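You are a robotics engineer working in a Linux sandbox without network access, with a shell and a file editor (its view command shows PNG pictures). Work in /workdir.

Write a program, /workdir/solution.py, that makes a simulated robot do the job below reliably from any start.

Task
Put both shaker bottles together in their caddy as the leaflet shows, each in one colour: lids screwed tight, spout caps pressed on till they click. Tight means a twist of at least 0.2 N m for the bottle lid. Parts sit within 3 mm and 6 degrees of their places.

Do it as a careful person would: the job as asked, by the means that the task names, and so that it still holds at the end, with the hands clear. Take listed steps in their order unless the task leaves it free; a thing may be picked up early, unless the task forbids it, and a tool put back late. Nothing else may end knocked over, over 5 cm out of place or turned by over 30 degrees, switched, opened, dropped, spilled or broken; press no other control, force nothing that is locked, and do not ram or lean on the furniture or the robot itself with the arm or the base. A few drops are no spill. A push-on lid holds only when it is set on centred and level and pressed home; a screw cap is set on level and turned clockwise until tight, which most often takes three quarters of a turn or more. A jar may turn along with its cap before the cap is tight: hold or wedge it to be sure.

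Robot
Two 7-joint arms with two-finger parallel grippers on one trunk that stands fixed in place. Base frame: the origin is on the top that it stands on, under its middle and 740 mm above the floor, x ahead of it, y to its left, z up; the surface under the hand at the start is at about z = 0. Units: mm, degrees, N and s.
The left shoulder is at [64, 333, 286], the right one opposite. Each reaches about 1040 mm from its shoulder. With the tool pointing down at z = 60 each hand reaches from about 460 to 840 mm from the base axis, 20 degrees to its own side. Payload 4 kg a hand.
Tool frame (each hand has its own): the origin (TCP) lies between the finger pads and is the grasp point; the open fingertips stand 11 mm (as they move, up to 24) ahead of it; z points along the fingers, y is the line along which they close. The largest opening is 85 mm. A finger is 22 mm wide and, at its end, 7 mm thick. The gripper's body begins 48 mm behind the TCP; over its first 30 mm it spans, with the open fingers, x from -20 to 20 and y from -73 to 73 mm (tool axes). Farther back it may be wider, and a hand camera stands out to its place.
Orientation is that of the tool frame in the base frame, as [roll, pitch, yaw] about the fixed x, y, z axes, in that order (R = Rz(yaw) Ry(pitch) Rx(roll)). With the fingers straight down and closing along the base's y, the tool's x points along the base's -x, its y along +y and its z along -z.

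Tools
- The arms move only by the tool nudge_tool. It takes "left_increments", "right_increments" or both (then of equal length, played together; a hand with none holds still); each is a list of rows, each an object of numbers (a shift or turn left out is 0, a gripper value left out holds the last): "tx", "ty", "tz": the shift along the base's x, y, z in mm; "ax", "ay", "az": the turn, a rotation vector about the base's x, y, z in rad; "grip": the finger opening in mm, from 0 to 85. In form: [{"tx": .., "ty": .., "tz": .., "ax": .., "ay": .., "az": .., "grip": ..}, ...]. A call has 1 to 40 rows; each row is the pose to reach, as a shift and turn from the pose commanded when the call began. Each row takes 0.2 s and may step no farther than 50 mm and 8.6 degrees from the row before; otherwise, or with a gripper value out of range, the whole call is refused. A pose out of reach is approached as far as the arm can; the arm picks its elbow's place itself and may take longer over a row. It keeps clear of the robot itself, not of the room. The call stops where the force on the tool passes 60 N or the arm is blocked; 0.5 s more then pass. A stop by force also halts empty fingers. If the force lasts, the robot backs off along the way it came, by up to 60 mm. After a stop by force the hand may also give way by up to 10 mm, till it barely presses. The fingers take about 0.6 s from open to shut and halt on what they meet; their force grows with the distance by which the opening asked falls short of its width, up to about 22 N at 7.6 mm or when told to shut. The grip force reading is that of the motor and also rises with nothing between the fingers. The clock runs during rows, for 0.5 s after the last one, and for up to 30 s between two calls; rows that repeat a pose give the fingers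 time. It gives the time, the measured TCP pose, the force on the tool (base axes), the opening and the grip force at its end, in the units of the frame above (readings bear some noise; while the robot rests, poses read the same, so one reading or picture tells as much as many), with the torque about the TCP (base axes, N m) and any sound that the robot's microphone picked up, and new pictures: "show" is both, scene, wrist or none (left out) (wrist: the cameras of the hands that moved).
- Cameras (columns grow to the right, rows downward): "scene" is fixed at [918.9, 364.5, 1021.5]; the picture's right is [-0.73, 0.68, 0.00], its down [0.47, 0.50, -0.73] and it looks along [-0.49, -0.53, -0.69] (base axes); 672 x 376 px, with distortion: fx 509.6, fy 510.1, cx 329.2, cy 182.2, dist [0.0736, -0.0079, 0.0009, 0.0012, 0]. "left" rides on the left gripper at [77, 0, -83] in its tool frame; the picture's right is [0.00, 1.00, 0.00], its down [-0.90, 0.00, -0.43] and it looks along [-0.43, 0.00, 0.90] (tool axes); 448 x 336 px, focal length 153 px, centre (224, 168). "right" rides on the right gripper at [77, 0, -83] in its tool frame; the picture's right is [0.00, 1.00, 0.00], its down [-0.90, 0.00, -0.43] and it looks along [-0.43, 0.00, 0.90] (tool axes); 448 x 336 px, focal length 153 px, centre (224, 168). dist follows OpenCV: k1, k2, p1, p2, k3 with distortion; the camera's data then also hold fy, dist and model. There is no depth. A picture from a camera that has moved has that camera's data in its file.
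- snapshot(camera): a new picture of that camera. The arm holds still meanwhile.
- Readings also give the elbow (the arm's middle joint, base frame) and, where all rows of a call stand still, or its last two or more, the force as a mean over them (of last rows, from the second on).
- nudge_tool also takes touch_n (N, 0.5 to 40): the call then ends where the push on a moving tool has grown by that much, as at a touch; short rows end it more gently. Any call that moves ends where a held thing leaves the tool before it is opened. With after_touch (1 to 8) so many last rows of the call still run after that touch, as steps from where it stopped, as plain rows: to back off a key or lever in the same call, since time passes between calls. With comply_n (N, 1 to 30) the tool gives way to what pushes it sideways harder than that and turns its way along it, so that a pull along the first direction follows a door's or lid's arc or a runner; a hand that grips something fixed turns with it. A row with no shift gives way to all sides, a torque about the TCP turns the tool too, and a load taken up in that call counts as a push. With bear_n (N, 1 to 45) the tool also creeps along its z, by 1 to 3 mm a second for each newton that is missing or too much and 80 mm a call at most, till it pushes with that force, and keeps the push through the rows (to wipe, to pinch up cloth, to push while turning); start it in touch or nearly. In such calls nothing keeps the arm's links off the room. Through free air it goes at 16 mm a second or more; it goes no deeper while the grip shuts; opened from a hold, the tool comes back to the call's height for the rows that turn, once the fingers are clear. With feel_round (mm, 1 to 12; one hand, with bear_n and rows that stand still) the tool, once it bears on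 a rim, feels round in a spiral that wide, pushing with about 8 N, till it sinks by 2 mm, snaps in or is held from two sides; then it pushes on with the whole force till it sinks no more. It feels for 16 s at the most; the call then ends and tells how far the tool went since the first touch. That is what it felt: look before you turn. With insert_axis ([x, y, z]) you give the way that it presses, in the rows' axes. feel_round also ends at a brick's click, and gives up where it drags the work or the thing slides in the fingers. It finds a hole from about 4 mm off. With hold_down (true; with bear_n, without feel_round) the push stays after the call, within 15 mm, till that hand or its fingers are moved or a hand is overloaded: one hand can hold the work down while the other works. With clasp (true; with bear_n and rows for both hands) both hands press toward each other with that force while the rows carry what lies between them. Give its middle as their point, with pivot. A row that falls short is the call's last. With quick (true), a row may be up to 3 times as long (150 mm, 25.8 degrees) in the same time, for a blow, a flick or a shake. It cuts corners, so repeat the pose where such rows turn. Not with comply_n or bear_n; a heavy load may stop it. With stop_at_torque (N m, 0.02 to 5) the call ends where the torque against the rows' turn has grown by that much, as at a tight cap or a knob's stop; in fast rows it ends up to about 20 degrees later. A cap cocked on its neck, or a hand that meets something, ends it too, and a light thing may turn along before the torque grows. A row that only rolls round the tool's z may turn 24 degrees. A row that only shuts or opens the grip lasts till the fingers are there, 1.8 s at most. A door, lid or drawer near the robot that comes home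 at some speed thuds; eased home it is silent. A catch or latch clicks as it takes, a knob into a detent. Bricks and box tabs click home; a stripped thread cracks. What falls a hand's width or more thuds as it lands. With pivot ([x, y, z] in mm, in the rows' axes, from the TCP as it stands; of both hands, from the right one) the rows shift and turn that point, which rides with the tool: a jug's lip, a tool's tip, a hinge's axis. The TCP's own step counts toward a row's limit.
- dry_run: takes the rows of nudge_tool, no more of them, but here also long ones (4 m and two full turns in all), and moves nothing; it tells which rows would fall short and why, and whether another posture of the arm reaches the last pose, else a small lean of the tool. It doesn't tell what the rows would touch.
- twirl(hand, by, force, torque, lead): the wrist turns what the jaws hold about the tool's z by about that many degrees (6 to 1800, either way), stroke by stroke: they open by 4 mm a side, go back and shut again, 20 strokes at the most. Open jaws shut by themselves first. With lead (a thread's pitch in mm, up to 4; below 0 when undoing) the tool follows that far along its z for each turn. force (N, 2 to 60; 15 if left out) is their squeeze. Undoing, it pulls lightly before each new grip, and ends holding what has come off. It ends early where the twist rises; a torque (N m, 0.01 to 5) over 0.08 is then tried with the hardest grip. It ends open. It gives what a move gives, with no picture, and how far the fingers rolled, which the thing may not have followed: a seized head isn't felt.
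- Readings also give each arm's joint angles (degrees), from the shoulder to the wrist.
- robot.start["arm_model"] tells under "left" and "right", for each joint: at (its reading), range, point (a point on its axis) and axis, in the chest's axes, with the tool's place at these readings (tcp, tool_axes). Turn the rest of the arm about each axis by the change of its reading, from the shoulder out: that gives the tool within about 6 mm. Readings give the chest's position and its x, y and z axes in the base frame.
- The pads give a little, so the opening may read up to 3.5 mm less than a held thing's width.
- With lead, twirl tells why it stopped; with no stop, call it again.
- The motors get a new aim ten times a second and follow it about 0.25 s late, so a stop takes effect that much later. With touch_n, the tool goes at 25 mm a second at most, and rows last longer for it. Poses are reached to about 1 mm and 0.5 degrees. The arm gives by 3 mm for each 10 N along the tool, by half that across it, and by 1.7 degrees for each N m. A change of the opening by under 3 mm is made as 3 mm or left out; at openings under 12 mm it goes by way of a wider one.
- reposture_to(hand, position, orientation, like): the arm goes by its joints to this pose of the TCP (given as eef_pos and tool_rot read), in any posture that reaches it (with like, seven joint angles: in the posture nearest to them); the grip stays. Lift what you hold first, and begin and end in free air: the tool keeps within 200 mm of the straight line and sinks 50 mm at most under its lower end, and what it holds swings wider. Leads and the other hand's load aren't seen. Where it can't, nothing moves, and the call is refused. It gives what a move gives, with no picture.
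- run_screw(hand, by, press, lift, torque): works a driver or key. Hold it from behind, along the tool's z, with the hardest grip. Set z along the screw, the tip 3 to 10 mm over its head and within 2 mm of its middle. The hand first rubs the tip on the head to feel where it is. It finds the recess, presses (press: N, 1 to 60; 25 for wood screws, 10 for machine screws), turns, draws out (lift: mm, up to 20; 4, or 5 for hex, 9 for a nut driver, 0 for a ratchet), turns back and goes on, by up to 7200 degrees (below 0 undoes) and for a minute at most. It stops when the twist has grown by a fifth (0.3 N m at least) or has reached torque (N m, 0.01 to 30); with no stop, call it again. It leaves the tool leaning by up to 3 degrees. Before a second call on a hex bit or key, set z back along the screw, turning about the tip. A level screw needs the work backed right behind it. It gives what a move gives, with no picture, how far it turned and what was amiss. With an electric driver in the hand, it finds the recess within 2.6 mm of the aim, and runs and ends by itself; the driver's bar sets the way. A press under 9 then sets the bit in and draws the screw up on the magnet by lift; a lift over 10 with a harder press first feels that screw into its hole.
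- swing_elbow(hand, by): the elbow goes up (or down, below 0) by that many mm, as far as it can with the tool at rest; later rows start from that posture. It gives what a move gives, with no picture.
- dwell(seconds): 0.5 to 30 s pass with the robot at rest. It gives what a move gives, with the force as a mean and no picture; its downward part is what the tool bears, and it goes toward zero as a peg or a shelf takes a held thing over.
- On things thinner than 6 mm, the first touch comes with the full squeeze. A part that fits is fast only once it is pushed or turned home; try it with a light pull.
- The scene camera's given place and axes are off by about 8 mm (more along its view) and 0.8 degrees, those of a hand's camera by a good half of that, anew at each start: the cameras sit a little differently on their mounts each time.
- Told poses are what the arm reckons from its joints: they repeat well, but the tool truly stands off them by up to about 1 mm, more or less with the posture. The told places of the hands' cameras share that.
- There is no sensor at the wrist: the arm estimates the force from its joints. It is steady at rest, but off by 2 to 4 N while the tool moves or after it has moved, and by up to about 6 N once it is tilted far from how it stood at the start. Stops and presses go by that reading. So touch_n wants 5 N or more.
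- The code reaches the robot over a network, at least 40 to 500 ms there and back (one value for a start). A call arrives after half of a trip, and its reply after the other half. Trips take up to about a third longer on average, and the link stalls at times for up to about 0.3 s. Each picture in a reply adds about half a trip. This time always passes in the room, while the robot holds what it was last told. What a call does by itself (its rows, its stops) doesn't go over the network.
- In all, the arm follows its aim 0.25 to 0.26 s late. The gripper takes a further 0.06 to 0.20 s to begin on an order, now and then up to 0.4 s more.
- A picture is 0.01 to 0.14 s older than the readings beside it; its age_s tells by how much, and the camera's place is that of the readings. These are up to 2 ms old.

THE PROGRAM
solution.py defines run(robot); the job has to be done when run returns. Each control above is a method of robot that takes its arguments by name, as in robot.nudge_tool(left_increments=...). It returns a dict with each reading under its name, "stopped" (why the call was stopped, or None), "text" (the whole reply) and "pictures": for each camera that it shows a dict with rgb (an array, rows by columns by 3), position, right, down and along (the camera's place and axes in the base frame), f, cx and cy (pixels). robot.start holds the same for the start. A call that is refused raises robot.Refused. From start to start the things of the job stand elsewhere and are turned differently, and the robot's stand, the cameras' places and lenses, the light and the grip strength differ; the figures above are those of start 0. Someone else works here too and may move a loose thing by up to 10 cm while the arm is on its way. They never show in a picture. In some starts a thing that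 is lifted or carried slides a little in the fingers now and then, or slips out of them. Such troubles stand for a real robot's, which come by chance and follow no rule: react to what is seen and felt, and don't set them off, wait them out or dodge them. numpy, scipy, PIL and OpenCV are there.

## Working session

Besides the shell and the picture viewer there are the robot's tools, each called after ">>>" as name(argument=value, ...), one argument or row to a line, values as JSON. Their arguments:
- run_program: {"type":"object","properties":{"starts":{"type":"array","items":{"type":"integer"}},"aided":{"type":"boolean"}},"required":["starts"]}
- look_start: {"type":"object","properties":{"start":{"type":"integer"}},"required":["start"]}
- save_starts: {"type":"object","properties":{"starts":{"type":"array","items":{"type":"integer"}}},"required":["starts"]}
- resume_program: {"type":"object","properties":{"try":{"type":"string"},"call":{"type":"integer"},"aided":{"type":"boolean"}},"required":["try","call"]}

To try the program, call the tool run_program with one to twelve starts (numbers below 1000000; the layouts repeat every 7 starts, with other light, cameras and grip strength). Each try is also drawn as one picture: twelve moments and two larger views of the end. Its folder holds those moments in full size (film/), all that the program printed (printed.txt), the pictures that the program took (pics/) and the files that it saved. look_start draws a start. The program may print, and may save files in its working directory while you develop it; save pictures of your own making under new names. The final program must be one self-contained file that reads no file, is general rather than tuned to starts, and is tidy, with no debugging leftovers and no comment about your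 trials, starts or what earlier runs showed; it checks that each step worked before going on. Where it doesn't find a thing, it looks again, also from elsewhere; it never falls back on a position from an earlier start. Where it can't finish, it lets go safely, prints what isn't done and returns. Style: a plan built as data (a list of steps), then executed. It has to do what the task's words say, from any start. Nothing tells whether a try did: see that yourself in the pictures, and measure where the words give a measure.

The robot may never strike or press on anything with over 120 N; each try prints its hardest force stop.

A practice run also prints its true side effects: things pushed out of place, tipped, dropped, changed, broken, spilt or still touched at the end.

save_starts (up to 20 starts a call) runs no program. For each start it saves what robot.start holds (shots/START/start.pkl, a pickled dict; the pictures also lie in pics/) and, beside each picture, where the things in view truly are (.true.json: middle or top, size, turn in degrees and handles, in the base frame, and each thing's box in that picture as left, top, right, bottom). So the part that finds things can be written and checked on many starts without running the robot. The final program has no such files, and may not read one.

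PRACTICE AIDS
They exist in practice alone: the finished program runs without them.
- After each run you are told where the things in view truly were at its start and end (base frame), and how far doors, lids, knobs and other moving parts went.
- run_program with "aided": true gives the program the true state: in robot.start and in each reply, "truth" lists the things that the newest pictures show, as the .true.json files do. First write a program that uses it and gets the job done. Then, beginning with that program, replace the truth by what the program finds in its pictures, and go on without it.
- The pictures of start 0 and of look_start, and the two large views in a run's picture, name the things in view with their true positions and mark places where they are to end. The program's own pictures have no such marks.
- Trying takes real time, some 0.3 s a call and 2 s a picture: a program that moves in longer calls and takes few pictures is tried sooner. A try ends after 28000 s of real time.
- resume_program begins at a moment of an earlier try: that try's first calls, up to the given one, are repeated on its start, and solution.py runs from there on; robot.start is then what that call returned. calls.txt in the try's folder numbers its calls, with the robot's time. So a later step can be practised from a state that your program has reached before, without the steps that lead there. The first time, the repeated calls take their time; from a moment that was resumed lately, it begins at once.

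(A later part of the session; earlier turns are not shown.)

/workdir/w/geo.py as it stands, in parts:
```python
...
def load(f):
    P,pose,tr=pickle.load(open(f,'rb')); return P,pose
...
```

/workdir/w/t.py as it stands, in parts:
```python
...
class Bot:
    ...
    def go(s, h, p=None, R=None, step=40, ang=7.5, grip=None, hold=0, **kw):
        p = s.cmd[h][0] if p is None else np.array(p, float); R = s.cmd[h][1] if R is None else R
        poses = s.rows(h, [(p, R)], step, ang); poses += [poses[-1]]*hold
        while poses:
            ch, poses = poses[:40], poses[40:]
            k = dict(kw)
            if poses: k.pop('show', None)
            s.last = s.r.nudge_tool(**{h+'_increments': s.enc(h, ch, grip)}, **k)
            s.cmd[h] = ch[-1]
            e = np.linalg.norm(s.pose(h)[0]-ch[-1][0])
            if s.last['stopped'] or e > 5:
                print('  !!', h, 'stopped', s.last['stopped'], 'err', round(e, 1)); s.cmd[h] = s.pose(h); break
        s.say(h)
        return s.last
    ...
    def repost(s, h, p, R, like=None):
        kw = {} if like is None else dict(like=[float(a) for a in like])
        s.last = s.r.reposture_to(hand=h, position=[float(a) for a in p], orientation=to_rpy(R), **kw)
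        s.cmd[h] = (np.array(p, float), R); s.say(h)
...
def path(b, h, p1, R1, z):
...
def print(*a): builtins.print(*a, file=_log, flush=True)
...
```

```bash
cd /workdir; cat runs/016_start21/log.txt | sed -e 's/ q \[.*\]//' | cut -c1-220 | grep -v "319.0\|318.0"| head -40
```

```text
left t 312.5 [315.0, -59.6, 79.9] [-179.9, 0.0, -56.7] F [-1.0, 0.9, 3.3] T [-0.05, -0.04, -0.03] w 50.0 gf 0.1 None
   T spout cap [315.0, -60.0, 12.0] 30.0 yaw 87.0 tilt 0 [4.0, 20.0] {}
   T bottle lid tray [232.0, -12.0, 8.0] 190.0 yaw 87.0 tilt 0 [0.0, 16.0] {}
left t 313.9 [315.3, -60.3, 70.0] [-179.9, 0.0, -56.7] F [-0.8, 1.5, 2.3] T [-0.19, -0.04, 0.07] w 50.0 gf 0.1 None
   T spout cap [337.0, -22.0, 12.0] 30.0 yaw 82.0 tilt 0 [4.0, 20.0] {}
   T bottle lid tray [232.0, -12.0, 8.0] 190.0 yaw 87.0 tilt 0 [0.0, 16.0] {}
left t 315.4 [314.6, -60.3, 60.2] [-179.9, 0.0, -56.7] F [-0.5, 0.8, 2.7] T [-0.09, 0.09, 0.01] w 50.0 gf 0.0 None
   T spout cap [337.0, -22.0, 12.0] 30.0 yaw 82.0 tilt 0 [4.0, 20.0] {}
   T bottle lid tray [232.0, -12.0, 8.0] 190.0 yaw 87.0 tilt 0 [0.0, 16.0] {}
left t 316.8 [315.0, -60.7, 50.1] [-179.9, 0.0, -56.7] F [-1.3, 2.5, 2.9] T [-0.31, -0.09, -0.04] w 50.0 gf 0.1 None
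   T spout cap [337.0, -22.0, 12.0] 30.0 yaw 82.0 tilt 0 [4.0, 20.0] {}
   T bottle lid tray [232.0, -12.0, 8.0] 190.0 yaw 87.0 tilt 0 [0.0, 16.0] {}
left t 318.2 [315.0, -59.8, 43.1] [-179.9, 0.0, -56.7] F [-0.8, 1.3, 2.8] T [-0.1, 0.03, -0.02] w 50.0 gf 0.0 None
   T spout cap [337.0, -22.0, 12.0] 30.0 yaw 82.0 tilt 0 [4.0, 20.0] {}
   T bottle lid tray [232.0, -12.0, 8.0] 190.0 yaw 87.0 tilt 0 [0.0, 16.0] {}
left t 319.6 [315.3, -61.1, 40.1] [-179.6, 0.0, -56.7] F [-1.8, 3.2, 8.8] T [-0.15, -0.16, 0.06] w 50.8 gf 1.1 None
   T spout cap [337.0, -22.0, 12.0] 30.0 yaw 82.0 tilt 2 [4.0, 21.0] {}
   T bottle lid tray [232.0, -12.0, 8.0] 190.0 yaw 87.0 tilt 0 [0.0, 16.0] {}
```

```bash
cd /workdir; python -c "
import pickle, numpy as np
for s in range(14):
    S=pickle.load(open('shots/%d/start.pkl'%s,'rb'))
    print(s, {c:{k:(np.round(v,3).tolist() if k!='model' else v) for k,v in P.items() if k in ('f','fy','cx','cy','dist','model')} for c,P in S['pictures'].items() if c!='scene'}, S['left_eef_pos'], S['right_eef_pos'])
print(S.keys()); print(S['pictures']['left'].keys())
from PIL import Image
ims=[]
for f,box in (('008_start21/g1',(154,10,294,240)),('008_start21/g4',(154,10,294,240)),('008_start21/l1',(154,10,294,240)),('014_start21/c4',(154,0,294,230))):
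    P=pickle.load(open('runs/%s.pkl'%f,'rb'))[0]
    ims.append(Image.fromarray(P['rgb']).crop(box).resize((420,690),Image.BICUBIC))
W=Image.new('RGB',(1680,690))
for i,im in enumerate(ims): W.paste(im,(420*i,0))
W.save('w/a.png')
"
```

```text
0 {'right': {'f': 153.3, 'cx': 224.0, 'cy': 168.0}, 'left': {'f': 153.3, 'cx': 224.0, 'cy': 168.0}} [371.7, -57.6, 326.9] [208.3, -781.1, 278.8]
1 {'right': {'f': 153.3, 'cx': 224.0, 'cy': 168.0}, 'left': {'f': 153.3, 'cx': 224.0, 'cy': 168.0}} [542.6, -20.8, 335.1] [165.9, -662.0, 337.0]
2 {'right': {'f': 153.3, 'cx': 224.0, 'cy': 168.0}, 'left': {'f': 153.3, 'cx': 224.0, 'cy': 168.0}} [375.7, -22.0, 276.8] [434.8, -451.5, 271.2]
3 {'right': {'f': 153.3, 'cx': 224.0, 'cy': 168.0}, 'left': {'f': 153.3, 'cx': 224.0, 'cy': 168.0}} [372.5, -53.3, 266.3] [209.5, -781.0, 303.9]
4 {'right': {'f': 153.3, 'cx': 224.0, 'cy': 168.0}, 'left': {'f': 153.3, 'cx': 224.0, 'cy': 168.0}} [373.5, -46.8, 260.5] [208.0, -781.4, 293.4]
5 {'right': {'f': 153.3, 'cx': 224.0, 'cy': 168.0}, 'left': {'f': 153.3, 'cx': 224.0, 'cy': 168.0}} [453.3, -73.5, 358.0] [168.2, -662.5, 323.8]
6 {'right': {'f': 153.3, 'cx': 224.0, 'cy': 168.0}, 'left': {'f': 153.3, 'cx': 224.0, 'cy': 168.0}} [541.8, -42.4, 321.7] [66.2, -680.2, 329.3]
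7 {'right': {'f': 153.3, 'cx': 224.0, 'cy': 168.0}, 'left': {'f': 153.3, 'cx': 224.0, 'cy': 168.0}} [541.2, -50.0, 305.8] [206.2, -781.2, 303.8]
8 {'right': {'f': 153.3, 'cx': 224.0, 'cy': 168.0}, 'left': {'f': 153.3, 'cx': 224.0, 'cy': 168.0}} [451.8, -85.7, 264.7] [64.7, -679.9, 353.0]
9 {'right': {'f': 153.3, 'cx': 224.0, 'cy': 168.0}, 'left': {'f': 153.3, 'cx': 224.0, 'cy': 168.0}} [538.6, -72.4, 302.2] [62.2, -676.5, 317.6]
10 {'right': {'f': 153.3, 'cx': 224.0, 'cy': 168.0}, 'left': {'f': 153.3, 'cx': 224.0, 'cy': 168.0}} [373.0, -49.2, 265.0] [388.6, -429.6, 339.8]
11 {'right': {'f': 153.3, 'cx': 224.0, 'cy': 168.0}, 'left': {'f': 153.3, 'cx': 224.0, 'cy': 168.0}} [538.6, -71.6, 327.6] [208.1, -781.9, 296.7]
12 {'right': {'f': 153.3, 'cx': 224.0, 'cy': 168.0}, 'left': {'f': 153.3, 'cx': 224.0, 'cy': 168.0}} [374.6, -39.5, 344.8] [329.2, -472.8, 325.8]
13 {'right': {'f': 153.3, 'cx': 224.0, 'cy': 168.0}, 'left': {'f': 153.3, 'cx': 224.0, 'cy': 168.0}} [376.3, -11.3, 276.5] [62.1, -677.7, 339.7]
dict_keys(['stopped', 'text', 't', 'left_eef_pos', 'left_tool_rot', 'left_contact_force', 'left_wrist_torque', 'left_gripper_width', 'left_grasp_force', 'left_joint angles', 'left_elbow', 'right_eef_pos', 'right_tool_rot', 'right_contact_force', 'right_wrist_torque', 'right_gripper_width', 'right_grasp_force', 'right_joint angles', 'right_elbow', 'chest position', 'chest axes', 'pictures', 'arm_model'])
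dict_keys(['position', 'right', 'down', 'along', 'f', 'cx', 'cy', 'age_s', 'rgb'])
```

View /workdir/w/a.png

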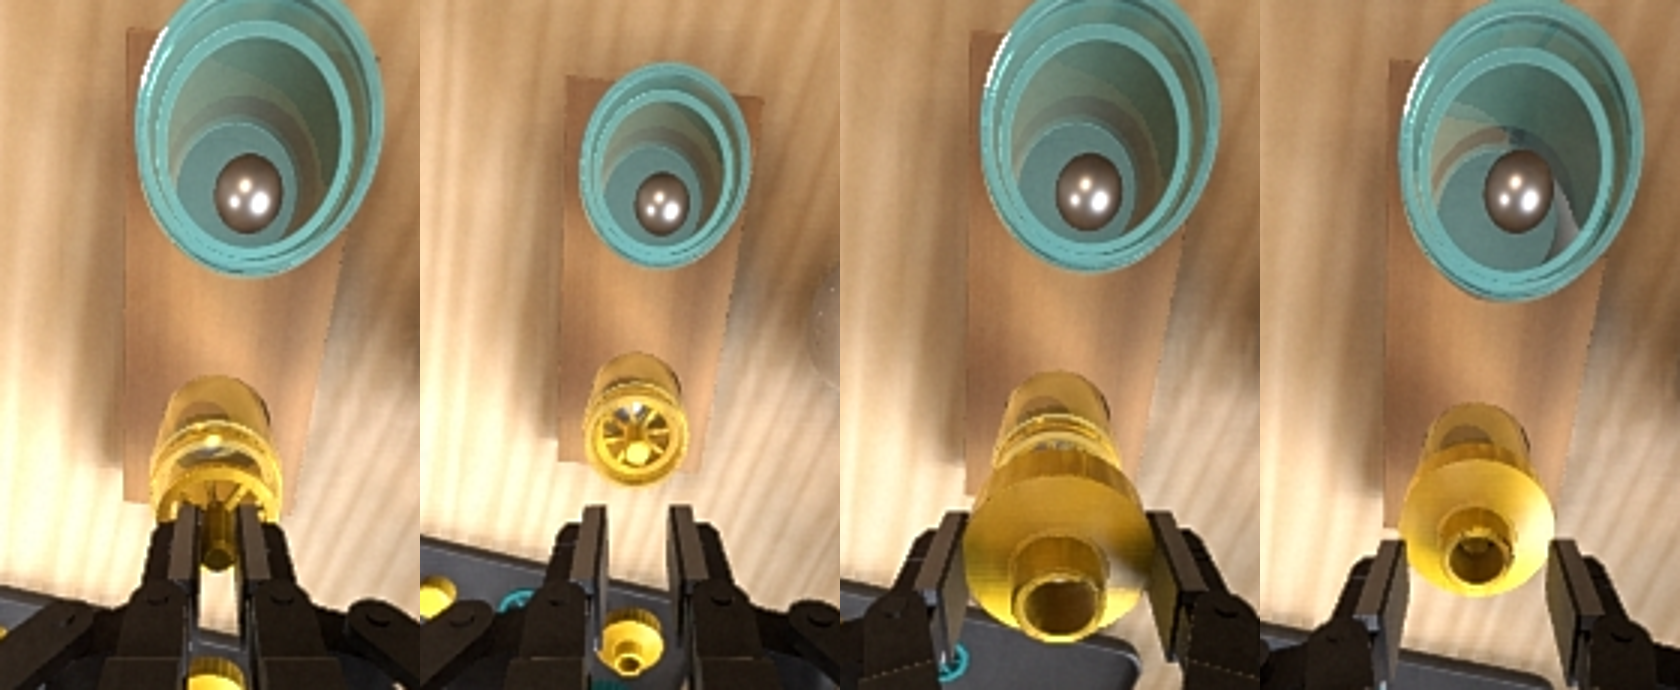

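```bash
cd /workdir; python -c "
import pickle, numpy as np
np.set_printoptions(precision=1, suppress=True, linewidth=160)
S=pickle.load(open('shots/3/start.pkl','rb'))
for h in ('left','right'):
    m=S['arm_model'][h]; P=np.array(m['point'])+S['chest position']
    print(h, m['at'], m['range']); print(P.tolist()); print(np.linalg.norm(np.diff(P,axis=0),axis=1), np.linalg.norm(P[3]-P[1]), np.linalg.norm(P[5]-P[3]), np.linalg.norm(np.array(m['tcp'])+S['chest position']-P[5]), S[h+'_elbow'])
import json,glob
for s in range(7):
    T={}
    for f in glob.glob('shots/%d/pics/*.true.json'%s):
        for t in json.load(open(f))['things']:
            if 'size' in t: T[(t['name'],tuple(t['centre']))]=t
    print(s,[(k[0].split()[-1],k[1][:2],t['yaw'],t['size'][0]) for k,t in T.items() if 'tray' in k[0] or 'caddy' in k[0] or 'leaf' in k[0]], len(T))
"; grep -h "^right\|^left" runs/012_start21/log.txt | cut -c1-220 | head -12
```

```text
left [39.81, 28.42, -17.75, 77.98, 8.65, 74.92, 122.18] [[-175.0, 175.0], [-126.0, 126.0], [-175.0, 175.0], [2.0, 145.0], [-175.0, 175.0], [-117.0, 117.0], [-175.0, 175.0]]
[[60.0, 330.0, 157.39999999999998], [63.4, 334.1, 285.7], [144.4, 274.9, 470.79999999999995], [216.1, 207.3, 656.7], [318.2, 33.4, 603.4], [372.6, -53.2, 575.9], [372.4, -53.3, 408.4]]
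[128.4 210.5 210.4 208.6 105.9 167.5] 420.75709144350736 314.45371678515744 309.50003231017604 [216.1, 206.9, 657.0]
right [-46.84, 25.91, 39.85, 78.57, -16.39, 81.33, -93.54] [[-175.0, 175.0], [-126.0, 126.0], [-175.0, 175.0], [2.0, 145.0], [-175.0, 175.0], [-117.0, 117.0], [-175.0, 175.0]]
[[60.0, -330.0, 157.39999999999998], [56.1, -333.7, 285.7], [114.3, -405.1, 475.0], [183.3, -471.5, 662.4], [202.7, -676.4, 629.2], [209.7, -780.9, 613.3], [209.7, -781.0, 445.79999999999995]]
[128.4 210.5 210.4 208.5 105.9 167.5] 420.79872861024666 314.382140077963 309.500032310176 [183.0, -471.0, 663.2]
0 [('caddy', (205.0, -308.0), 98.0, 190.0), ('tray', (230.0, -640.0), 90.0, 190.0), ('tray', (232.0, -12.0), 87.0, 190.0)] 13
1 [('caddy', (206.0, -323.0), 103.0, 190.0), ('tray', (230.0, -640.0), 90.0, 190.0)] 12
2 [('caddy', (205.0, -377.0), -94.0, 190.0), ('leaflet', (479.0, -355.0), -85.0, 420.0), ('tray', (179.0, -73.0), -90.0, 190.0)] 13
3 [('caddy', (222.0, -382.0), 127.0, 190.0), ('tray', (218.0, -7.0), 103.0, 190.0), ('tray', (230.0, -640.0), 90.0, 190.0)] 13
4 [('caddy', (195.0, -352.0), 99.0, 190.0), ('tray', (220.0, -16.0), 87.0, 190.0), ('tray', (224.0, -629.0), 93.0, 190.0)] 13
5 [('caddy', (214.0, -319.0), 102.0, 190.0), ('tray', (280.0, -590.0), 90.0, 190.0), ('tray', (283.0, 50.0), 90.0, 190.0)] 13
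6 [('caddy', (200.0, -351.0), 77.0, 190.0), ('tray', (222.0, -643.0), 91.0, 190.0), ('tray', (245.0, -15.0), 100.0, 190.0)] 13
left t 130.8 [198.3, -257.9, 124.0] [-179.9, -0.1, -76.8] F [-1.0, 3.3, 3.2] T [-0.52, -0.11, -0.02] w 70.7 gf 0.0 q [72.9, 49.3, -8.1, 65.1, 6.8, 65.9, -4.2] None
left t 132.3 [197.5, -257.7, 250.4] [-179.9, -0.2, -76.8] F [-1.0, 2.1, 0.4] T [-0.31, -0.11, -0.05] w 70.7 gf 0.1 q [73.2, 44.0, -8.8, 51.9, 6.2, 84.3, -3.3] None
left t 136.2 [249.5, -49.6, 249.9] [179.9, 0.0, -63.6] F [-0.2, -1.0, 2.2] T [0.08, -0.01, -0.19] w 70.7 gf 0.0 q [57.7, 19.1, -7.4, 94.4, 2.5, 66.6, -2.1] None
right t 137.9 [199.5, -650.1, 249.6] [-179.9, 0.3, -66.4] F [0.6, 2.2, -0.2] T [-0.33, 0.06, -0.04] w 85.0 gf 0.1 q [-62.8, 9.4, 4.6, 107.3, -0.9, 63.5, 1.4] None
right t 141.5 [258.6, -263.6, 197.0] [-179.8, 60.0, -4.9] F [0.4, -4.6, 0.2] T [0.3, -0.3, -0.67] w 85.0 gf 0.1 q [-26.4, 55.2, -53.6, 100.3, 8.5, 96.2, -42.3] None
right t 143.3 [258.0, -263.4, 96.6] [-179.8, 60.2, -4.8] F [0.8, 0.2, 1.8] T [-0.05, -0.38, 0.08] w 85.0 gf 0.1 q [-23.7, 66.3, -48.1, 101.1, 16.2, 86.4, -41.6] None
right t 145.9 [197.5, -258.3, 61.9] [-180.0, 60.0, -5.0] F [-0.4, -1.3, 1.0] T [0.14, -0.3, -0.27] w 85.0 gf 0.0 q [-23.6, 68.6, -46.0, 112.2, 19.0, 73.8, -44.1] None
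right t 147.7 [197.7, -258.5, 62.0] [-180.0, 60.0, -4.9] F [-0.7, -1.4, 1.2] T [0.15, -0.34, -0.23] w 49.3 gf 21.6 q [-23.6, 68.6, -46.0, 112.2, 19.0, 73.8, -44.1] None
left t 153.7 [198.0, -258.5, 220.0] [180.0, 0.1, 25.0] F [-1.5, 1.7, 3.2] T [-0.3, -0.25, 0.04] w 70.7 gf 0.0 q [77.4, 44.5, 1.8, 55.9, -1.4, 79.6, -100.9] None
left t 158.3 [198.0, -257.9, 122.1] [180.0, 0.1, 25.0] F [-1.4, 1.0, 2.5] T [-0.12, -0.14, 0.17] w 70.7 gf 0.1 q [76.8, 49.0, 0.4, 65.4, -0.5, 65.5, -101.4] None
left t 173.7 [198.5, -257.0, 121.7] [179.5, -1.1, -67.4] F [-2.8, 1.4, 3.4] T [-0.25, -0.15, -0.02] w 66.1 gf 0.0 q [66.6, 50.1, -20.8, 66.9, 17.3, 64.8, -20.1] the twist at the wrist rose to the torque asked for
right t 173.7 [198.5, -258.5, 62.0] [179.9, 60.2, -5.0] F [1.3, -1.0, 1.8] T [0.02, -0.41, -0.24] w 49.3 gf 21.3 q [-23.5, 68.7, -45.9, 111.9, 18.9, 74.1, -44.0] the twist at the wrist rose to the torque asked for
```

```bash
cd /workdir; mkdir -p src; cat > src/a_base.py <<'EOF'
"""Put two shaker bottles together in their caddy. Lengths in mm, angles in degrees."""
from dataclasses import dataclass, field, replace
from itertools import product

import cv2
import numpy as np
from scipy.optimize import least_squares
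from scipy.spatial.transform import Rotation

UP = np.array([0.0, 0.0, 1.0])
SIDES = ("left", "right")


class Trouble(Exception):
    """A step did not work out; it may be tried again."""


# ---------------------------------------------------------------- geometry

def wrap(angle):
    return (angle + 180) % 360 - 180


def unit(vector):
    return vector / max(np.linalg.norm(vector), 1e-9)


def heading(angle):
    return np.array([np.cos(np.radians(angle)), np.sin(np.radians(angle)), 0.0])


def bearing(vector):
    return np.degrees(np.arctan2(vector[1], vector[0]))


def turn(axis, angle):
    return cv2.Rodrigues(np.radians(angle) * np.asarray(axis, float))[0]


def rotvec(matrix):
    return Rotation.from_matrix(matrix).as_rotvec()


def attitude(yaw, tilt=0.0):
    """Tool axes with level jaws: the camera lies toward yaw, and the wrist leans that way by tilt."""
    return turn(UP, yaw) @ turn([0, 1, 0], tilt) @ np.diag([1.0, -1.0, -1.0])


def yaw_and_tilt(axes):
    yaw = bearing(axes[:, 1]) + 90
    return yaw, np.degrees(np.arctan2(-axes[:, 2] @ heading(yaw), -axes[2, 2]))


def reach_of_tips(opening):
    """How far the fingertips stand ahead of the TCP."""
    return 24 - 13 * (opening / 85) ** 2.4


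def hand_spheres(opening):
    """The hand as rows of (x, y, z, radius) in tool axes."""
    tip, half = reach_of_tips(opening), opening / 2
    finger = [(x, half + 4, tip - back, 4) for x in (-7, 0, 7) for back in (4, 13, 22, 31)]
    for x in (-9, 9):
        finger += [(x, half + 10, tip - 44, 10), (x, half + 22, tip - 48, 10),
                   (x, half / 2 + 40, tip / 2 - 61, 11), (x, 57, -75, 12), (x, half / 2 + 9, tip / 2 - 58, 10)]
    finger += [(0, 22, -68, 20), (-42, 12, -94, 17), (-42, 12, -106, 17), (52, 30, -154, 22)]
    middle = [(0, 0, -68, 20), (83, 0, -95, 22), (55, 0, -105, 15), (52, 0, -154, 22), (0, 0, -270, 48)]
    middle += [(0, 0, z, 42) for z in range(-120, -250, -30)]
    return np.array(finger + [(x, -y, z, r) for x, y, z, r in finger] + middle, float)


def gap(spheres, others):
    """The least distance between two sets of spheres."""
    apart = np.linalg.norm(spheres[:, None, :3] - others[None, :, :3], axis=2)
    return (apart - spheres[:, None, 3] - others[None, :, 3]).min()


class Arm:
    """Kinematics of one arm: a ball shoulder, an elbow and a ball wrist."""

    def __init__(self, start, side):
        model, chest = start["arm_model"][side], np.array(start["chest axes"], float)
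        self.side, self.sign = side, 1 if side == "right" else -1
        self.zero, self.limits = np.array(model["at"]), np.array(model["range"])
        self.points = np.array(model["point"]) @ chest + start["chest position"]
        self.axes = np.array([unit(axis) for axis in np.array(model["axis"]) @ chest])
        self.tcp = np.array(model["tcp"]) @ chest + start["chest position"]
        self.tool = (np.array(model["tool_axes"]) @ chest).T
        self.shoulder = np.r_[self.points[0, :2], self.points[1, 2]]
        chain = np.vstack([self.points[1::2], self.tcp])
        self.upper, self.fore, self.hand = np.linalg.norm(np.diff(chain, axis=0), axis=1)

    def forward(self, joints):
        """The posture that these joint angles give."""
        axes, shift, places = np.eye(3), np.zeros(3), []
        for point, axis, angle in zip(self.points, self.axes, joints - self.zero):
            places.append(axes @ point + shift)
            axes = axes @ turn(axis, angle)
            shift = places[-1] - axes @ point
        return Posture(self, axes @ self.tcp + shift, axes @ self.tool, np.array(joints), places[3])

    def inverse(self, place, axes, swivel=0.0, flip=False):
        """The posture for a tool pose, with the elbow swivelled from its highest place."""
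        line = place - self.hand * axes[:, 2] - self.shoulder
        span, along = np.linalg.norm(line), unit(line)
        bend = np.degrees(np.arccos(np.clip(
            (span ** 2 - self.upper ** 2 - self.fore ** 2) / (2 * self.upper * self.fore), -1, 1)))
        aside = turn(along, -swivel) @ unit(UP - along[2] * along)
        run = np.clip((span ** 2 + self.upper ** 2 - self.fore ** 2) / (2 * span * self.upper), -1, 1)
        upper, hinge = run * along + np.sqrt(1 - run ** 2) * aside, np.cross(aside, along)
        frame = np.c_[np.cross(hinge, upper), hinge, upper]
        wrist = (frame @ turn([0, 1, 0], bend)).T @ axes * [-1, -1, 1]
        joints = np.r_[self.euler(frame), bend, self.euler(wrist)]
        if flip:
            joints[4:] = wrap(joints[4] + 180), -joints[5], wrap(joints[6] + 180)
        joints[::2] *= self.sign * np.array([1, -1, -1, -1])
        return Posture(self, np.array(place, float), axes, joints, self.shoulder + self.upper * upper)

    @staticmethod
    def euler(m):
        return np.degrees([np.arctan2(m[1, 2], m[0, 2]), np.arccos(np.clip(m[2, 2], -1, 1)),
                           np.arctan2(m[2, 1], -m[2, 0])])

    def outward(self, place):
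        return bearing(place - self.shoulder)


@dataclass
class Posture:
    arm: Arm
    place: np.ndarray
    axes: np.ndarray
    joints: np.ndarray
    elbow: np.ndarray

    def slack(self):
        """Degrees left to the nearest joint limit, or to a stretched elbow or wrist."""
        low, high = self.arm.limits.T
        return min((self.joints - low).min(), (high - self.joints).min(),
                   self.joints[3] - 20, abs(self.joints[5]) - 15)

    def hand(self, opening):
        spheres = hand_spheres(opening)
        spheres[:, :3] = spheres[:, :3] @ self.axes.T + self.place
        return spheres

    def links(self):
        wrist = self.place - self.arm.hand * self.axes[:, 2]
        line = np.vstack([np.linspace(wrist, self.elbow, 7), np.linspace(self.elbow, self.arm.shoulder, 9)[1:]])
        return np.c_[line, np.full(len(line), 52.0)]

    def body(self, opening):
        return np.vstack([self.hand(opening), self.links()])


def block(middle, top, radius=0.0, half=(0.0, 0.0), yaw=0.0):
    """An upright box with rounded corners that stands on the table."""
    return np.r_[middle[:2], heading(yaw)[:2], half, radius, top]


def clearance(spheres, blocks):
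    """The least distance from spheres to the blocks."""
    x, y, cos, sin, length, width, radius, top = np.array(blocks).T
    dx, dy = spheres[:, :1] - x, spheres[:, 1:2] - y
    a, b = abs(dx * cos + dy * sin) - length, abs(dy * cos - dx * sin) - width
    side = np.hypot(a.clip(0), b.clip(0)) + np.maximum(a, b).clip(None, 0) - radius
    over = spheres[:, 2:3] - top
    return (np.hypot(side.clip(0), over.clip(0)) + np.maximum(side, over).clip(None, 0) - spheres[:, 3:]).min()
EOF
cat > w/s1.py <<'EOF'
import sys, pickle, time; sys.path.insert(0,'src')
from a_base import *
from scipy.spatial import ConvexHull
np.set_printoptions(precision=0, suppress=True, linewidth=170)
S=pickle.load(open('shots/3/start.pkl','rb'))
A={s:Arm(S,s) for s in SIDES}
for s in SIDES:
    p=A[s].inverse(np.array([250.,-100,200]),attitude(-30,20),20); f=A[s].forward(p.joints); print(p.joints,f.place,yaw_and_tilt(f.axes),p.elbow,f.elbow)
LAY=[((205,-308,98),(230,-640,90),(232,-12,87)),((206,-323,103),(230,-640,90),(210,-10,90)),((205,-377,-94),(179,-73,-90),(166,-706,-90)),
((222,-382,127),(230,-640,90),(218,-7,103)),((195,-352,99),(224,-629,93),(220,-16,87)),((214,-319,102),(280,-590,90),(283,50,90)),((200,-351,77),(222,-643,91),(245,-15,100))]
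def corners(c,l,w):
    a,b=heading(c[2])[:2],heading(c[2]+90)[:2]
    return [np.array(c[:2])+i*l*a+j*w*b for i in(-1,1) for j in(-1,1)]
for li,(c,bt,lt) in enumerate(LAY):
    hull=ConvexHull(corners(c,95,45)+corners(bt,95,120)+corners(lt,95,135)).equations
    def ceil(s):
        d=(s[:,:2]@hull[:,:2].T+hull[:,2]).max(1)
        return (np.maximum(s[:,2]-280,(s[:,2]-2*(d-60))/5**.5)-s[:,3]).min()
    wells={'y':np.r_[c[:2],0]+50*heading(c[2]),'t':np.r_[c[:2],0]-50*heading(c[2])}
    top={'y':106,'t':126}; rad={'y':26.5,'t':30}
    fixed=[block(c,34,0,(95,45),c[2]),block(bt,16,0,(95,120),bt[2]),block(lt,20,0,(95,135),lt[2]),block((0,0),0,0,(2000,2000))]
    robot=[block((60,-330),330,48),block((60,330),330,48),block((10,0),110,60),block((-15,0),700,25)]
    for k,o in ('yt','ty'):
        t0=time.time()
        w=wells[k]; other=[block(wells[o],top[o]+12,rad[o]),block(wells[o],top[o]+29,12)]
        res=[]
        for hs in SIDES:
            H=A[hs]; T=A['left' if hs=='right' else 'right']
            holds=[]
            for az,tilt,dz in product(range(-180,180,10),(50,58,66,-78,-85),(34,46)):
                axes=attitude(az if tilt>0 else az+180,tilt); p=w+UP*(top[k]-dz)
                for sw,fl in product(range(-90,91,30),(False,True)):
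                    P=H.inverse(p,axes,sw,fl)
                    if P.slack()<5: continue
                    P2=H.inverse(p-60*axes[:,2]+UP*30,axes,sw,fl)
                    if P2.slack()<3: continue
                    h=P.hand(2*rad[k]+16); l=P.links()[:10]
                    cl=min(clearance(h,fixed+other),clearance(np.vstack([h,l]),robot)-10,ceil(h),ceil(l),clearance(l,fixed)-10)
                    if cl>4: holds.append((min(cl,15)+min(P.slack(),25)/5,az,tilt,dz,sw,fl,P,cl))
            best={}
            for h in sorted(holds,key=lambda h:h[0]): best[h[1:4]]=h
            tw=[]
            for az,tilt in product(range(-180,180,15),(0,8,15,22)):
                Ps=[T.inverse(w+UP*(top[k]+13),attitude(az+d,tilt)) for d in (-30,0,30)]
                sl=min(P.slack() for P in Ps)
                if sl<3 or np.ptp([P.joints[6] for P in Ps])>150: continue
                h=np.vstack([P.hand(2*rad[k]+14) for P in Ps])
                cl=min(clearance(h,other),clearance(h,robot)-10,ceil(h))
                if cl>4: tw.append((az,tilt,np.vstack([h]+[P.links() for P in Ps]),cl,sl))
            for h in best.values():
                hb=h[6].body(2*rad[k])
                for t in tw:
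                    g=gap(hb[np.r_[12:26,38:len(hb)]],t[2])
                    if g>3: res.append((min(g,h[7],t[3],20)+min(h[6].slack(),t[4],20)/3-t[1]/5,hs,h[1:6],t[:2],round(g),round(h[7]),round(t[3]),round(h[6].slack()),round(t[4]),h[6].joints))
        res.sort(key=lambda r:-r[0])
        print('L',li,k,w[:2],len(res),'%.1fs'%(time.time()-t0))
        seen=set()
        for r in res:
            key=(r[1],r[2][1]>0)
            if key not in seen: seen.add(key); print('    %.1f'%r[0],*r[1:])
EOF
time python w/s1.py
```

```text
[ 45.  42. -29.  73.   6.  85. -41.] [247. -96. 204.] (np.float64(-29.99588881216667), np.float64(19.999246150416948)) [260. 131. 598.] [263. 137. 600.]
[ 77.  20.  57. 118. -34.  69. -32.] [257. -91. 196.] (np.float64(-29.995714902297834), np.float64(19.997250400627625)) [  93. -188.  680.] [ 103. -185.  679.]
L 0 y [ 198. -258.] 30 3.9s
    15.2 right (60, -78, 46, 60, False) (45, 0) 13 13 9 25 23 [  84.   87.   55.  102.  -21.   92. -127.]
    11.3 right (30, 58, 46, 60, True) (30, 0) 5 10 9 28 38 [  67.   76.   62.  112.  146.  -89. -126.]
L 0 t [ 212. -358.] 67 2.5s
    21.3 right (-110, -85, 46, 30, True) (60, 8) 23 22 25 23 9 [-60.  78.  27. 122. 139. -89.  31.]
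    13.0 right (-120, 66, 46, 60, True) (60, 8) 12 17 25 7 9 [ -47.   80.   58.  138.  129.  -97. -126.]
L 1 y [ 195. -274.] 43 4.6s
    15.9 right (60, -78, 46, 60, False) (45, 0) 13 13 9 28 23 [  83.   87.   54.  105.  -21.   89. -126.]
    11.3 right (30, 58, 46, 60, True) (30, 0) 5 10 9 28 38 [  66.   76.   62.  114.  147.  -86. -124.]
L 1 t [ 217. -372.] 50 3.2s
    19.6 right (-110, -85, 46, 30, True) (60, 22) 22 20 30 25 12 [-60.  77.  27. 120. 139. -92.  29.]
    11.9 right (-120, 66, 46, 60, True) (60, 22) 13 21 30 10 12 [ -46.   80.   58.  135.  129. -100. -129.]
L 2 y [ 202. -427.] 0 3.0s
L 2 t [ 208. -327.] 20 4.3s
    16.5 right (50, 66, 46, 90, True) (45, 0) 10 13 21 26 19 [ 79.  98.  82. 115. 145. -91. -95.]
    12.4 right (90, -85, 46, -30, True) (-90, 0) 6 27 20 26 19 [  43.   77.  -27.  118. -142.  -91.  -29.]
L 3 y [ 192. -342.] 47 3.8s
    13.9 right (50, -85, 46, 60, False) (30, 0) 17 9 9 32 16 [  70.   92.   51.  107.  -18.   85. -126.]
L 3 t [ 252. -422.] 2 3.1s
    5.0 left (40, 58, 46, 90, True) (-135, 0) 3 8 30 14 5 [  42.   93.  -89.   34. -145.  -67.   79.]
L 4 y [ 187. -303.] 22 3.9s
    15.2 right (50, -85, 46, 60, False) (30, 0) 17 9 8 25 33 [  74.   91.   52.  103.  -20.   92. -127.]
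    11.3 right (30, 58, 46, 60, True) (30, 0) 5 10 8 27 33 [  63.   76.   62.  117.  148.  -81. -121.]
L 4 t [ 203. -401.] 0 3.2s
L 5 y [ 204. -270.] 54 5.3s
    16.3 right (70, -85, 34, 30, False) (-90, 0) 10 17 16 22 42 [  74.   77.   28.  102.   -0.   86. -153.]
    11.3 right (30, 58, 46, 60, True) (30, 0) 5 10 9 28 38 [  65.   76.   62.  112.  147.  -87. -125.]
L 5 t [ 224. -368.] 39 3.4s
    18.9 right (-110, -78, 46, 30, True) (60, 22) 19 29 31 21 12 [-57.  72.  29. 124. 136. -87.  29.]
    11.9 right (-120, 66, 46, 60, True) (60, 15) 12 13 31 9 8 [ -44.   80.   58.  136.  128. -100. -129.]
L 6 y [ 211. -302.] 90 5.0s
    19.3 right (60, -78, 46, 60, False) (-105, 0) 13 13 14 33 31 [  79.   87.   54.  106.  -19.   84. -125.]
    11.3 right (30, 58, 46, 60, True) (30, 0) 5 10 9 26 31 [  61.   76.   62.  113.  149.  -83. -123.]
L 6 t [ 189. -400.] 0 2.8s
real	0m52.310s
user	0m50.262s
sys	0m2.093s
```

```bash
cd /workdir; sed -i 's/(0,8,15,22)):/(0,-8,-15,-22,10,20)):/; s/res.append((min(g,h\[7\],t\[3\],20)+min(h\[6\].slack(),t\[4\],20)\/3-t\[1\]\/5/res.append((min(g,h[7],t[3],20)+min(h[6].slack(),t[4],20)\/3-abs(t[1])\/5/; s/            for h in best.values():/            print("      n",hs,len(best),len(tw))\n            for h in best.values():/' w/s1.py; time python w/s1.py
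```

```text
[ 45.  42. -29.  73.   6.  85. -41.] [247. -96. 204.] (np.float64(-29.99588881216667), np.float64(19.999246150416948)) [260. 131. 598.] [263. 137. 600.]
[ 77.  20.  57. 118. -34.  69. -32.] [257. -91. 196.] (np.float64(-29.995714902297834), np.float64(19.997250400627625)) [  93. -188.  680.] [ 103. -185.  679.]
      n left 86 3
      n right 80 68
L 0 y [ 198. -258.] 55 6.0s
    15.2 right (60, -78, 46, 60, False) (45, 0) 13 13 9 25 23 [  84.   87.   55.  102.  -21.   92. -127.]
    11.3 right (30, 58, 46, 60, True) (30, 0) 5 10 9 28 38 [  67.   76.   62.  112.  146.  -89. -126.]
      n left 0 5
      n right 100 17
L 0 t [ 212. -358.] 268 4.3s
    25.1 right (-80, -85, 46, -60, False) (-90, -8) 23 29 25 35 20 [-95.  89. -52. 110.  13.  79. 125.]
    12.6 right (-120, 66, 46, 60, True) (60, 10) 12 17 25 7 9 [ -47.   80.   58.  138.  129.  -97. -126.]
      n left 81 2
      n right 77 58
L 1 y [ 195. -274.] 76 5.9s
    15.9 right (60, -78, 46, 60, False) (45, 0) 13 13 9 28 23 [  83.   87.   54.  105.  -21.   89. -126.]
    11.3 right (30, 58, 46, 60, True) (30, 0) 5 10 9 28 38 [  66.   76.   62.  114.  147.  -86. -124.]
      n left 0 7
      n right 99 15
L 1 t [ 217. -372.] 288 4.0s
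    23.7 right (-90, -85, 46, -30, False) (-90, -15) 23 29 31 21 25 [-87.  76. -28. 111.  -7.  75. 154.]
    12.1 right (-120, 66, 46, 60, True) (60, 20) 13 21 31 10 11 [ -46.   80.   58.  135.  129. -100. -129.]
      n left 0 5
      n right 88 1
L 2 y [ 202. -427.] 18 3.0s
    11.4 right (-70, -78, 46, -60, False) (-75, -15) 16 13 14 25 5 [-91.  87. -55. 100.  20.  92. 127.]
      n left 68 5
      n right 64 42
L 2 t [ 208. -327.] 29 5.1s
    16.5 right (50, 66, 46, 90, True) (45, 0) 10 13 21 26 19 [ 79.  98.  82. 115. 145. -91. -95.]
    16.4 right (70, -85, 46, 30, False) (-90, -8) 11 29 20 22 32 [  70.   76.   28.  111.    4.   77. -153.]
      n left 53 0
      n right 51 19
L 3 y [ 192. -342.] 57 3.9s
    13.9 right (50, -85, 46, 60, False) (30, 0) 17 9 9 32 16 [  70.   92.   51.  107.  -18.   85. -126.]
      n left 5 51
      n right 112 3
L 3 t [ 252. -422.] 78 3.3s
    21.4 right (-90, -78, 46, -60, False) (-75, -22) 19 28 36 37 19 [-99.  85. -56. 104.  11.  80. 123.]
    7.0 right (-90, 66, 46, 0, False) (-75, -22) 9 5 36 35 19 [-63.  57.  -0. 110. -25.  77.  -6.]
    5.0 left (40, 58, 46, 90, True) (-135, 0) 3 8 30 14 5 [  42.   93.  -89.   34. -145.  -67.   79.]
      n left 74 0
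      n right 74 19
L 4 y [ 187. -303.] 22 4.0s
    15.2 right (50, -85, 46, 60, False) (30, 0) 17 9 8 25 33 [  74.   91.   52.  103.  -20.   92. -127.]
    11.3 right (30, 58, 46, 60, True) (30, 0) 5 10 8 27 33 [  63.   76.   62.  117.  148.  -81. -121.]
      n left 0 7
      n right 109 5
L 4 t [ 203. -401.] 85 3.3s
    20.9 right (-80, -85, 46, -60, False) (-90, -15) 22 22 19 30 14 [-97.  89. -53. 104.  14.  87. 126.]
      n left 92 4
      n right 87 69
L 5 y [ 204. -270.] 99 6.3s
    16.3 right (70, -85, 34, 30, False) (-90, 0) 10 17 16 22 42 [  74.   77.   28.  102.   -0.   86. -153.]
    11.3 right (30, 58, 46, 60, True) (30, 0) 5 10 9 28 38 [  65.   76.   62.  112.  147.  -87. -125.]
      n left 0 10
      n right 112 17
L 5 t [ 224. -368.] 318 2.9s
    23.9 right (-60, -85, 46, -60, False) (-75, -8) 23 24 40 26 16 [-78.  89. -53. 101.  14.  91. 126.]
    11.9 right (-120, 66, 46, 60, True) (60, 20) 13 13 31 9 11 [ -44.   80.   58.  136.  128. -100. -129.]
      n left 86 3
      n right 87 63
L 6 y [ 211. -302.] 159 4.8s
    19.3 right (60, -78, 46, 60, False) (-105, 0) 13 13 14 33 31 [  79.   87.   54.  106.  -19.   84. -125.]
    11.3 right (30, 58, 46, 60, True) (30, 0) 5 10 9 26 31 [  61.   76.   62.  113.  149.  -83. -123.]
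      n left 0 5
      n right 107 3
L 6 t [ 189. -400.] 34 3.3s
    15.1 right (-80, -85, 46, -60, False) (-105, -15) 20 25 16 29 8 [-99.  89. -53. 106.  15.  88. 126.]
real	1m0.605s
user	0m57.596s
sys	0m3.120s
```

```bash
cd /workdir; python - <<'EOF'
s=open('src/a_base.py').read()
s=s.replace('''        return Posture(self, axes @ self.tcp + shift, axes @ self.tool, np.array(joints), places[3])
''','''        along, upper = unit(places[5] - self.shoulder), places[3] - self.shoulder
        swivel = np.degrees(np.arctan2(upper @ np.cross(UP, along), upper @ (UP - along[2] * along)))
        return Posture(self, axes @ self.tcp + shift, axes @ self.tool, np.array(joints), places[3], swivel)
''')
s=s.replace('''self.shoulder + self.upper * upper)
''','''self.shoulder + self.upper * upper, swivel)
''')
s=s.replace('''    elbow: np.ndarray

''','''    elbow: np.ndarray
    swivel: float

    def shifted(self, shift):
        return self.arm.inverse(self.place + shift, self.axes, self.swivel, self.joints[5] < 0)

''')
s=s.replace("from scipy.spatial.transform","from scipy.spatial import ConvexHull\nfrom scipy.spatial.transform")
open('src/a_base.py','w').write(s)
EOF
cat > src/b_world.py <<'EOF'


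# ---------------------------------------------------------------- the things

CADDY_HALF, CADDY_TOP, WELL_FLOOR = (95.0, 45.0), 34.0, 10.0
TRAY_FLOOR, TRAY_RIM = 4.0, 16.0
BOTTLE_RADIUS = {"yellow": 25.5, "teal": 29.0}
BOTTLE_HEIGHT = {"yellow": 96.0, "teal": 116.0}
WELL_OFFSET = {"yellow": 50.0, "teal": -50.0}
GRID_SINK, LID_SINK, LID_TRAVEL, CAP_SINK = 14.0, 6.0, 6.0, 12.0


def profile(kind, colour):
    """The outline of a part as (radius, height) from its foot up."""
    r, h = BOTTLE_RADIUS[colour], BOTTLE_HEIGHT[colour]
    return np.array({
        "bottle": [(r, 0), (r, h - 16), (r - 3, h - 13), (r - 3, h)],
        "ball": [(14 * np.sin(a), 14 - 14 * np.cos(a)) for a in np.linspace(0.01, 3.13, 13)],
        "grid": [(r - 6, 0), (r - 6, 4), (5.5, 4), (5.5, 25)],
        "lid": [(r + 1, 0), (r + 1, 16), (11, 22), (11, 35)],
        "cap": [(15, 0), (15, 14), (13, 16)],
    }[kind], float)


@dataclass(eq=False)
class Part:
    kind: str
    colour: str
    foot: np.ndarray = None
    axis: np.ndarray = field(default_factory=UP.copy)
    fitted: bool = False

    def __post_init__(self):
        self.outline = profile(self.kind, self.colour)
        self.radius, self.height = self.outline.max(axis=0)
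        self.width = 2 * (self.outline[-1, 0] if self.kind == "grid" else self.radius)

    def __str__(self):
        return f"ball for the {self.colour} bottle" if self.kind == "ball" else f"{self.colour} {self.kind}"

    @property
    def top(self):
        return self.foot + self.height * self.axis

    @property
    def middle(self):
        return self.foot + self.height / 2 * self.axis

    @property
    def upright(self):
        return self.axis[2] > 0.97

    def blocks(self):
        if self.upright and self.kind != "ball":
            return [block(self.foot, self.foot[2] + height, radius) for radius, height in self.outline[1::2]] + [
                block(self.foot, self.top[2], self.outline[-1, 0])]
        lean = np.linalg.norm(self.axis[:2])
        top = max(self.foot[2], self.top[2]) + self.radius * lean
        if lean < 0.7:
            return [block(self.middle, top, self.radius)]
        return [block(self.middle, top, 0, (self.height / 2, self.radius), bearing(self.axis))]


@dataclass(eq=False)
class Caddy:
    middle: np.ndarray
    yaw: float

    def well(self, colour):
        return np.r_[self.middle[:2], WELL_FLOOR] + WELL_OFFSET[colour] * heading(self.yaw)


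@dataclass
class Tray:
    middle: np.ndarray
    half: np.ndarray
    yaw: float

    def holds(self, place, margin=0.0):
        return (abs((place - self.middle) @ turn(UP, self.yaw))[:2] < self.half - margin).all()

    def blocks(self):
        (length, width), along, across = self.half - 3, heading(self.yaw), heading(self.yaw + 90)
        return [block(self.middle, TRAY_FLOOR, 0, self.half, self.yaw)] + [
            block(self.middle + sign * offset, TRAY_RIM, 3, half, self.yaw) for sign in (-1, 1)
            for offset, half in ((length * along, (0, width)), (width * across, (length, 0)))]


def rectangle(middle, half, yaw):
    return np.array([middle[:2] + (a * half[0] * heading(yaw) + b * half[1] * heading(yaw + 90))[:2]
                     for a, b in ((1, 1), (-1, 1), (-1, -1), (1, -1))])


class World:
    """What is known of the table top, and how near the arms come to it."""

    def __init__(self, arms):
        self.parts = {(kind, colour): Part(kind, colour)
                      for kind in ("bottle", "ball", "grid", "lid", "cap") for colour in BOTTLE_RADIUS}
        self.caddy, self.trays = None, []
        self.columns = {side: block(arm.shoulder, arm.shoulder[2] + 45, 56) for side, arm in arms.items()}
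        self.mast = [block((10, 0), 115, 65), block((-20, 0), 900, 35)]

    def floor(self, place):
        return TRAY_FLOOR if any(tray.holds(place) for tray in self.trays) else 0.0

    def room(self, without=()):
        """A function that gives the least distance from spheres to anything but these parts."""
        blocks = [block((0, 0), 0, 0, (3000, 3000)), *self.mast, *self.columns.values()]
        corners = [rectangle(tray.middle, tray.half, tray.yaw) for tray in self.trays]
        blocks += [item for tray in self.trays for item in tray.blocks()]
        if self.caddy:
            blocks.append(block(self.caddy.middle, CADDY_TOP, 0, CADDY_HALF, self.caddy.yaw))
            corners.append(rectangle(self.caddy.middle, CADDY_HALF, self.caddy.yaw))
        for part in self.parts.values():
            if part.foot is not None:
                corners.append(rectangle(part.middle, (70, 70), 0))
                blocks += [] if part in without else part.blocks()
        blocks = np.array(blocks)
        edges = ConvexHull(np.vstack(corners)).equations if corners else np.array([[0, 0, 1e3]])

        def distance(spheres):
            # Beyond the work area other things may stand, such as the leaflet: keep above a slope there.
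            beyond = (spheres[:, :2] @ edges[:, :2].T + edges[:, 2]).max(axis=1)
            slope = np.maximum(spheres[:, 2] - 270, (spheres[:, 2] - 2 * (beyond - 60)) / np.sqrt(5))
            return min(clearance(spheres, blocks), (slope - spheres[:, 3]).min())
        return distance
EOF
cat > src/d_motion.py <<'EOF'


# ---------------------------------------------------------------- moving

class Hand:
    """One arm and its gripper: readings, straight moves and planned ways."""

    def __init__(self, cell, side):
        self.cell, self.side, self.arm = cell, side, cell.arms[side]
        self.load, self.parked = None, False

    def reading(self, name):
        return np.array(self.cell.state[f"{self.side}_{name}"], float)

    @property
    def place(self):
        return self.reading("eef_pos")

    @property
    def axes(self):
        return Rotation.from_euler("xyz", self.reading("tool_rot"), degrees=True).as_matrix()

    @property
    def opening(self):
        return float(self.reading("gripper_width"))

    @property
    def posture(self):
        return replace(self.arm.forward(self.reading("joint angles")), place=self.place, axes=self.axes)

    def play(self, poses, grip=None, **options):
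        """Play poses as rows; returns why the motion stopped early, or None."""
        self.parked = False
        for first in range(0, len(poses), 40):
            rows = []
            for place, axes in poses[first:first + 40]:
                row = dict(zip(("tx", "ty", "tz", "ax", "ay", "az"),
                               np.r_[place - self.place, rotvec(axes @ self.axes.T)].tolist()))
                rows.append(row if grip is None else dict(row, grip=float(grip)))
            stopped = self.cell.call("nudge_tool", **{f"{self.side}_increments": rows}, **options)
            if stopped:
                return stopped
        return None

    def line(self, *goals, step=25.0, swing=6.0):
        """Poses from here through the goals, each a place and tool axes."""
        poses = [(self.place, self.axes)]
        for place, axes in goals:
            start, frame = poses[-1]
            spin = rotvec(axes @ frame.T)
            count = max(np.linalg.norm(place - start) / step, np.degrees(np.linalg.norm(spin)) / swing)
            for share in np.linspace(0, 1, int(count) + 2)[1:]:
                poses.append((start + share * (place - start), cv2.Rodrigues(share * spin)[0] @ frame))
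        return poses[1:]

    def move(self, place, axes=None, step=25.0, grip=None, within=4.0):
        """Go straight through free air and make sure of having arrived."""
        axes = self.axes if axes is None else axes
        for _ in range(3):
            poses = self.line((place, axes), step=step)
            stopped = self.play(poses + poses[-1:], grip)
            if stopped:
                raise Trouble(f"the {self.side} arm was stopped: {stopped}")
            if np.linalg.norm(self.place - place) < within:
                return
        if np.linalg.norm(self.place - place) > 4:
            raise Trouble(f"the {self.side} arm falls short")

    def feel(self, shift, force=7.0, step=3.0):
        """Go slowly by this shift until something is touched; returns the way that is left."""
        goal, axes = self.place + shift, self.axes
        for _ in range(4):
            before = self.place
            stopped = self.play(self.line((goal, axes), step=step), touch_n=force)
            if not stopped or "left the tool" in stopped or (self.place - before) @ unit(shift) < 1:
                break
        return (goal - self.place) @ unit(shift)

    def grip(self, opening):
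        self.play([(self.place, self.axes)] * 2, float(np.clip(opening, 0, 85)))
        return self.opening

    def rise(self, by, step=20.0):
        self.move(self.place + by * UP, step=step)

    def spheres(self, posture, opening):
        """The hand, its wrist and forearm, and the rims of what it carries."""
        spheres = [posture.hand(opening), posture.links()[:7]]
        if self.load:
            part, foot, axis = self.load
            ring = np.array([heading(angle) for angle in range(0, 360, 45)]) @ frame_of(axis).T
            for radius, height in ((part.radius, 0), (part.radius, part.height / 2)):
                points = (foot + height * axis + radius * ring) @ posture.axes.T + posture.place
                spheres.append(np.c_[points, np.full(8, 2.0)])
        return np.vstack(spheres)

    def room(self, without=()):
        """A function that gives this hand's least distance to the things and the other arm."""
        things = self.cell.world.room(tuple(without) + (self.load[:1] if self.load else ()))
        other = self.cell.other(self)
        others = other.posture.body(other.opening)

        def distance(posture, opening):
            spheres = self.spheres(posture, opening)
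            return min(things(spheres), gap(spheres, others), gap(posture.links(), others))
        return distance

    def route(self, goal):
        """A clear way to a posture: straight up, across by the joints, straight down."""
        here, room = self.posture, self.room()

        def lifts(posture):
            found, least = [], min(room(posture, self.opening) - 3, 5)
            for lift in range(0, 300, 25):
                raised = posture.shifted(lift * UP) if lift else posture
                distance = room(raised, self.opening)
                if lift and (raised.slack() < min(0, posture.slack()) or distance < least):
                    break
                if distance > 12:
                    found.append((lift, raised))
            return found

        for (_, start), (_, end) in sorted(product(lifts(here), lifts(goal)), key=lambda pair: pair[0][0] ** 2 + pair[1][0] ** 2):
            count = int(abs(end.joints - start.joints).max() / 4) + 2
            way = []
            for joints in np.linspace(start.joints, end.joints, count)[1:-1]:
                way.append(self.arm.forward(joints))
                if room(way[-1], self.opening) < 15:
                    break
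            else:
                return start, way + [end]
        return None

    def travel(self, goal):
        """Go to a posture, by way of the arm's resting place if there is no direct way."""
        route = self.route(goal)
        if route is None and not self.parked:
            self.follow(self.route(self.cell.rest(self)))
            route = self.route(goal)
        self.follow(route)
        self.move(goal.place, goal.axes)

    def follow(self, route):
        if route is None:
            raise Trouble(f"no clear way for the {self.side} arm")
        start, way = route
        if np.linalg.norm(start.place - self.place) > 1:
            self.move(start.place, step=20)
        if self.load or len(way) < 6:
            stopped = self.play(self.line(*[(item.place, item.axes) for item in way], step=28))
        else:
            hops = int(abs(way[-1].joints - start.joints)[:4].max() / 50) + 1
            for index in np.linspace(0, len(way) - 1, hops + 1).round().astype(int)[1:]:
                stopped = self.reposture(way[index])
                if stopped:
                    break
        if stopped:
            raise Trouble(f"the {self.side} arm was stopped: {stopped}")

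    def reposture(self, goal):
        self.parked = False
        orientation = Rotation.from_matrix(goal.axes).as_euler("xyz", degrees=True)
        try:
            return self.cell.call("reposture_to", hand=self.side, position=goal.place.tolist(),
                                  orientation=orientation.tolist(), like=goal.joints.tolist())
        except self.cell.robot.Refused:
            return self.play(self.line((goal.place, goal.axes)))

    def park(self):
        if not self.parked:
            self.parked = True
            self.travel(self.cell.rest(self))
            self.parked = True


def frame_of(axis):
    """Axes whose third one is the given direction."""
    first = unit(np.cross([0, 1, 0] if abs(axis[1]) < 0.9 else [1, 0, 0], axis))
    return np.c_[first, np.cross(axis, first), axis]


class Cell:
    """The robot with its latest readings, and what it knows of the table."""

    def __init__(self, robot):
        self.robot, self.state, self.heard = robot, robot.start, ""
        self.arms = {side: Arm(robot.start, side) for side in SIDES}
        self.world = World(self.arms)
        self.hands = [Hand(self, side) for side in SIDES]
        self.eyes = Eyes(self)

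    def call(self, name, **arguments):
        self.state = getattr(self.robot, name)(**arguments)
        self.heard += str(self.state.get("heard") or "")
        return self.state["stopped"]

    def other(self, hand):
        return self.hands[hand is self.hands[0]]

    def rest(self, hand):
        """A high posture out of the way: to the arm's own side if the work stands before it."""
        arm, caddy = hand.arm, self.world.caddy
        aside = caddy and np.linalg.norm((caddy.middle - arm.shoulder)[:2]) < 450
        yaw = -85 * arm.sign if aside else 0
        return arm.inverse(np.r_[arm.shoulder[:2], 340] + 310 * heading(yaw), attitude(yaw))

    def use(self, hand):
        self.other(hand).park()
        return hand
EOF
```

```text
(no output)
```

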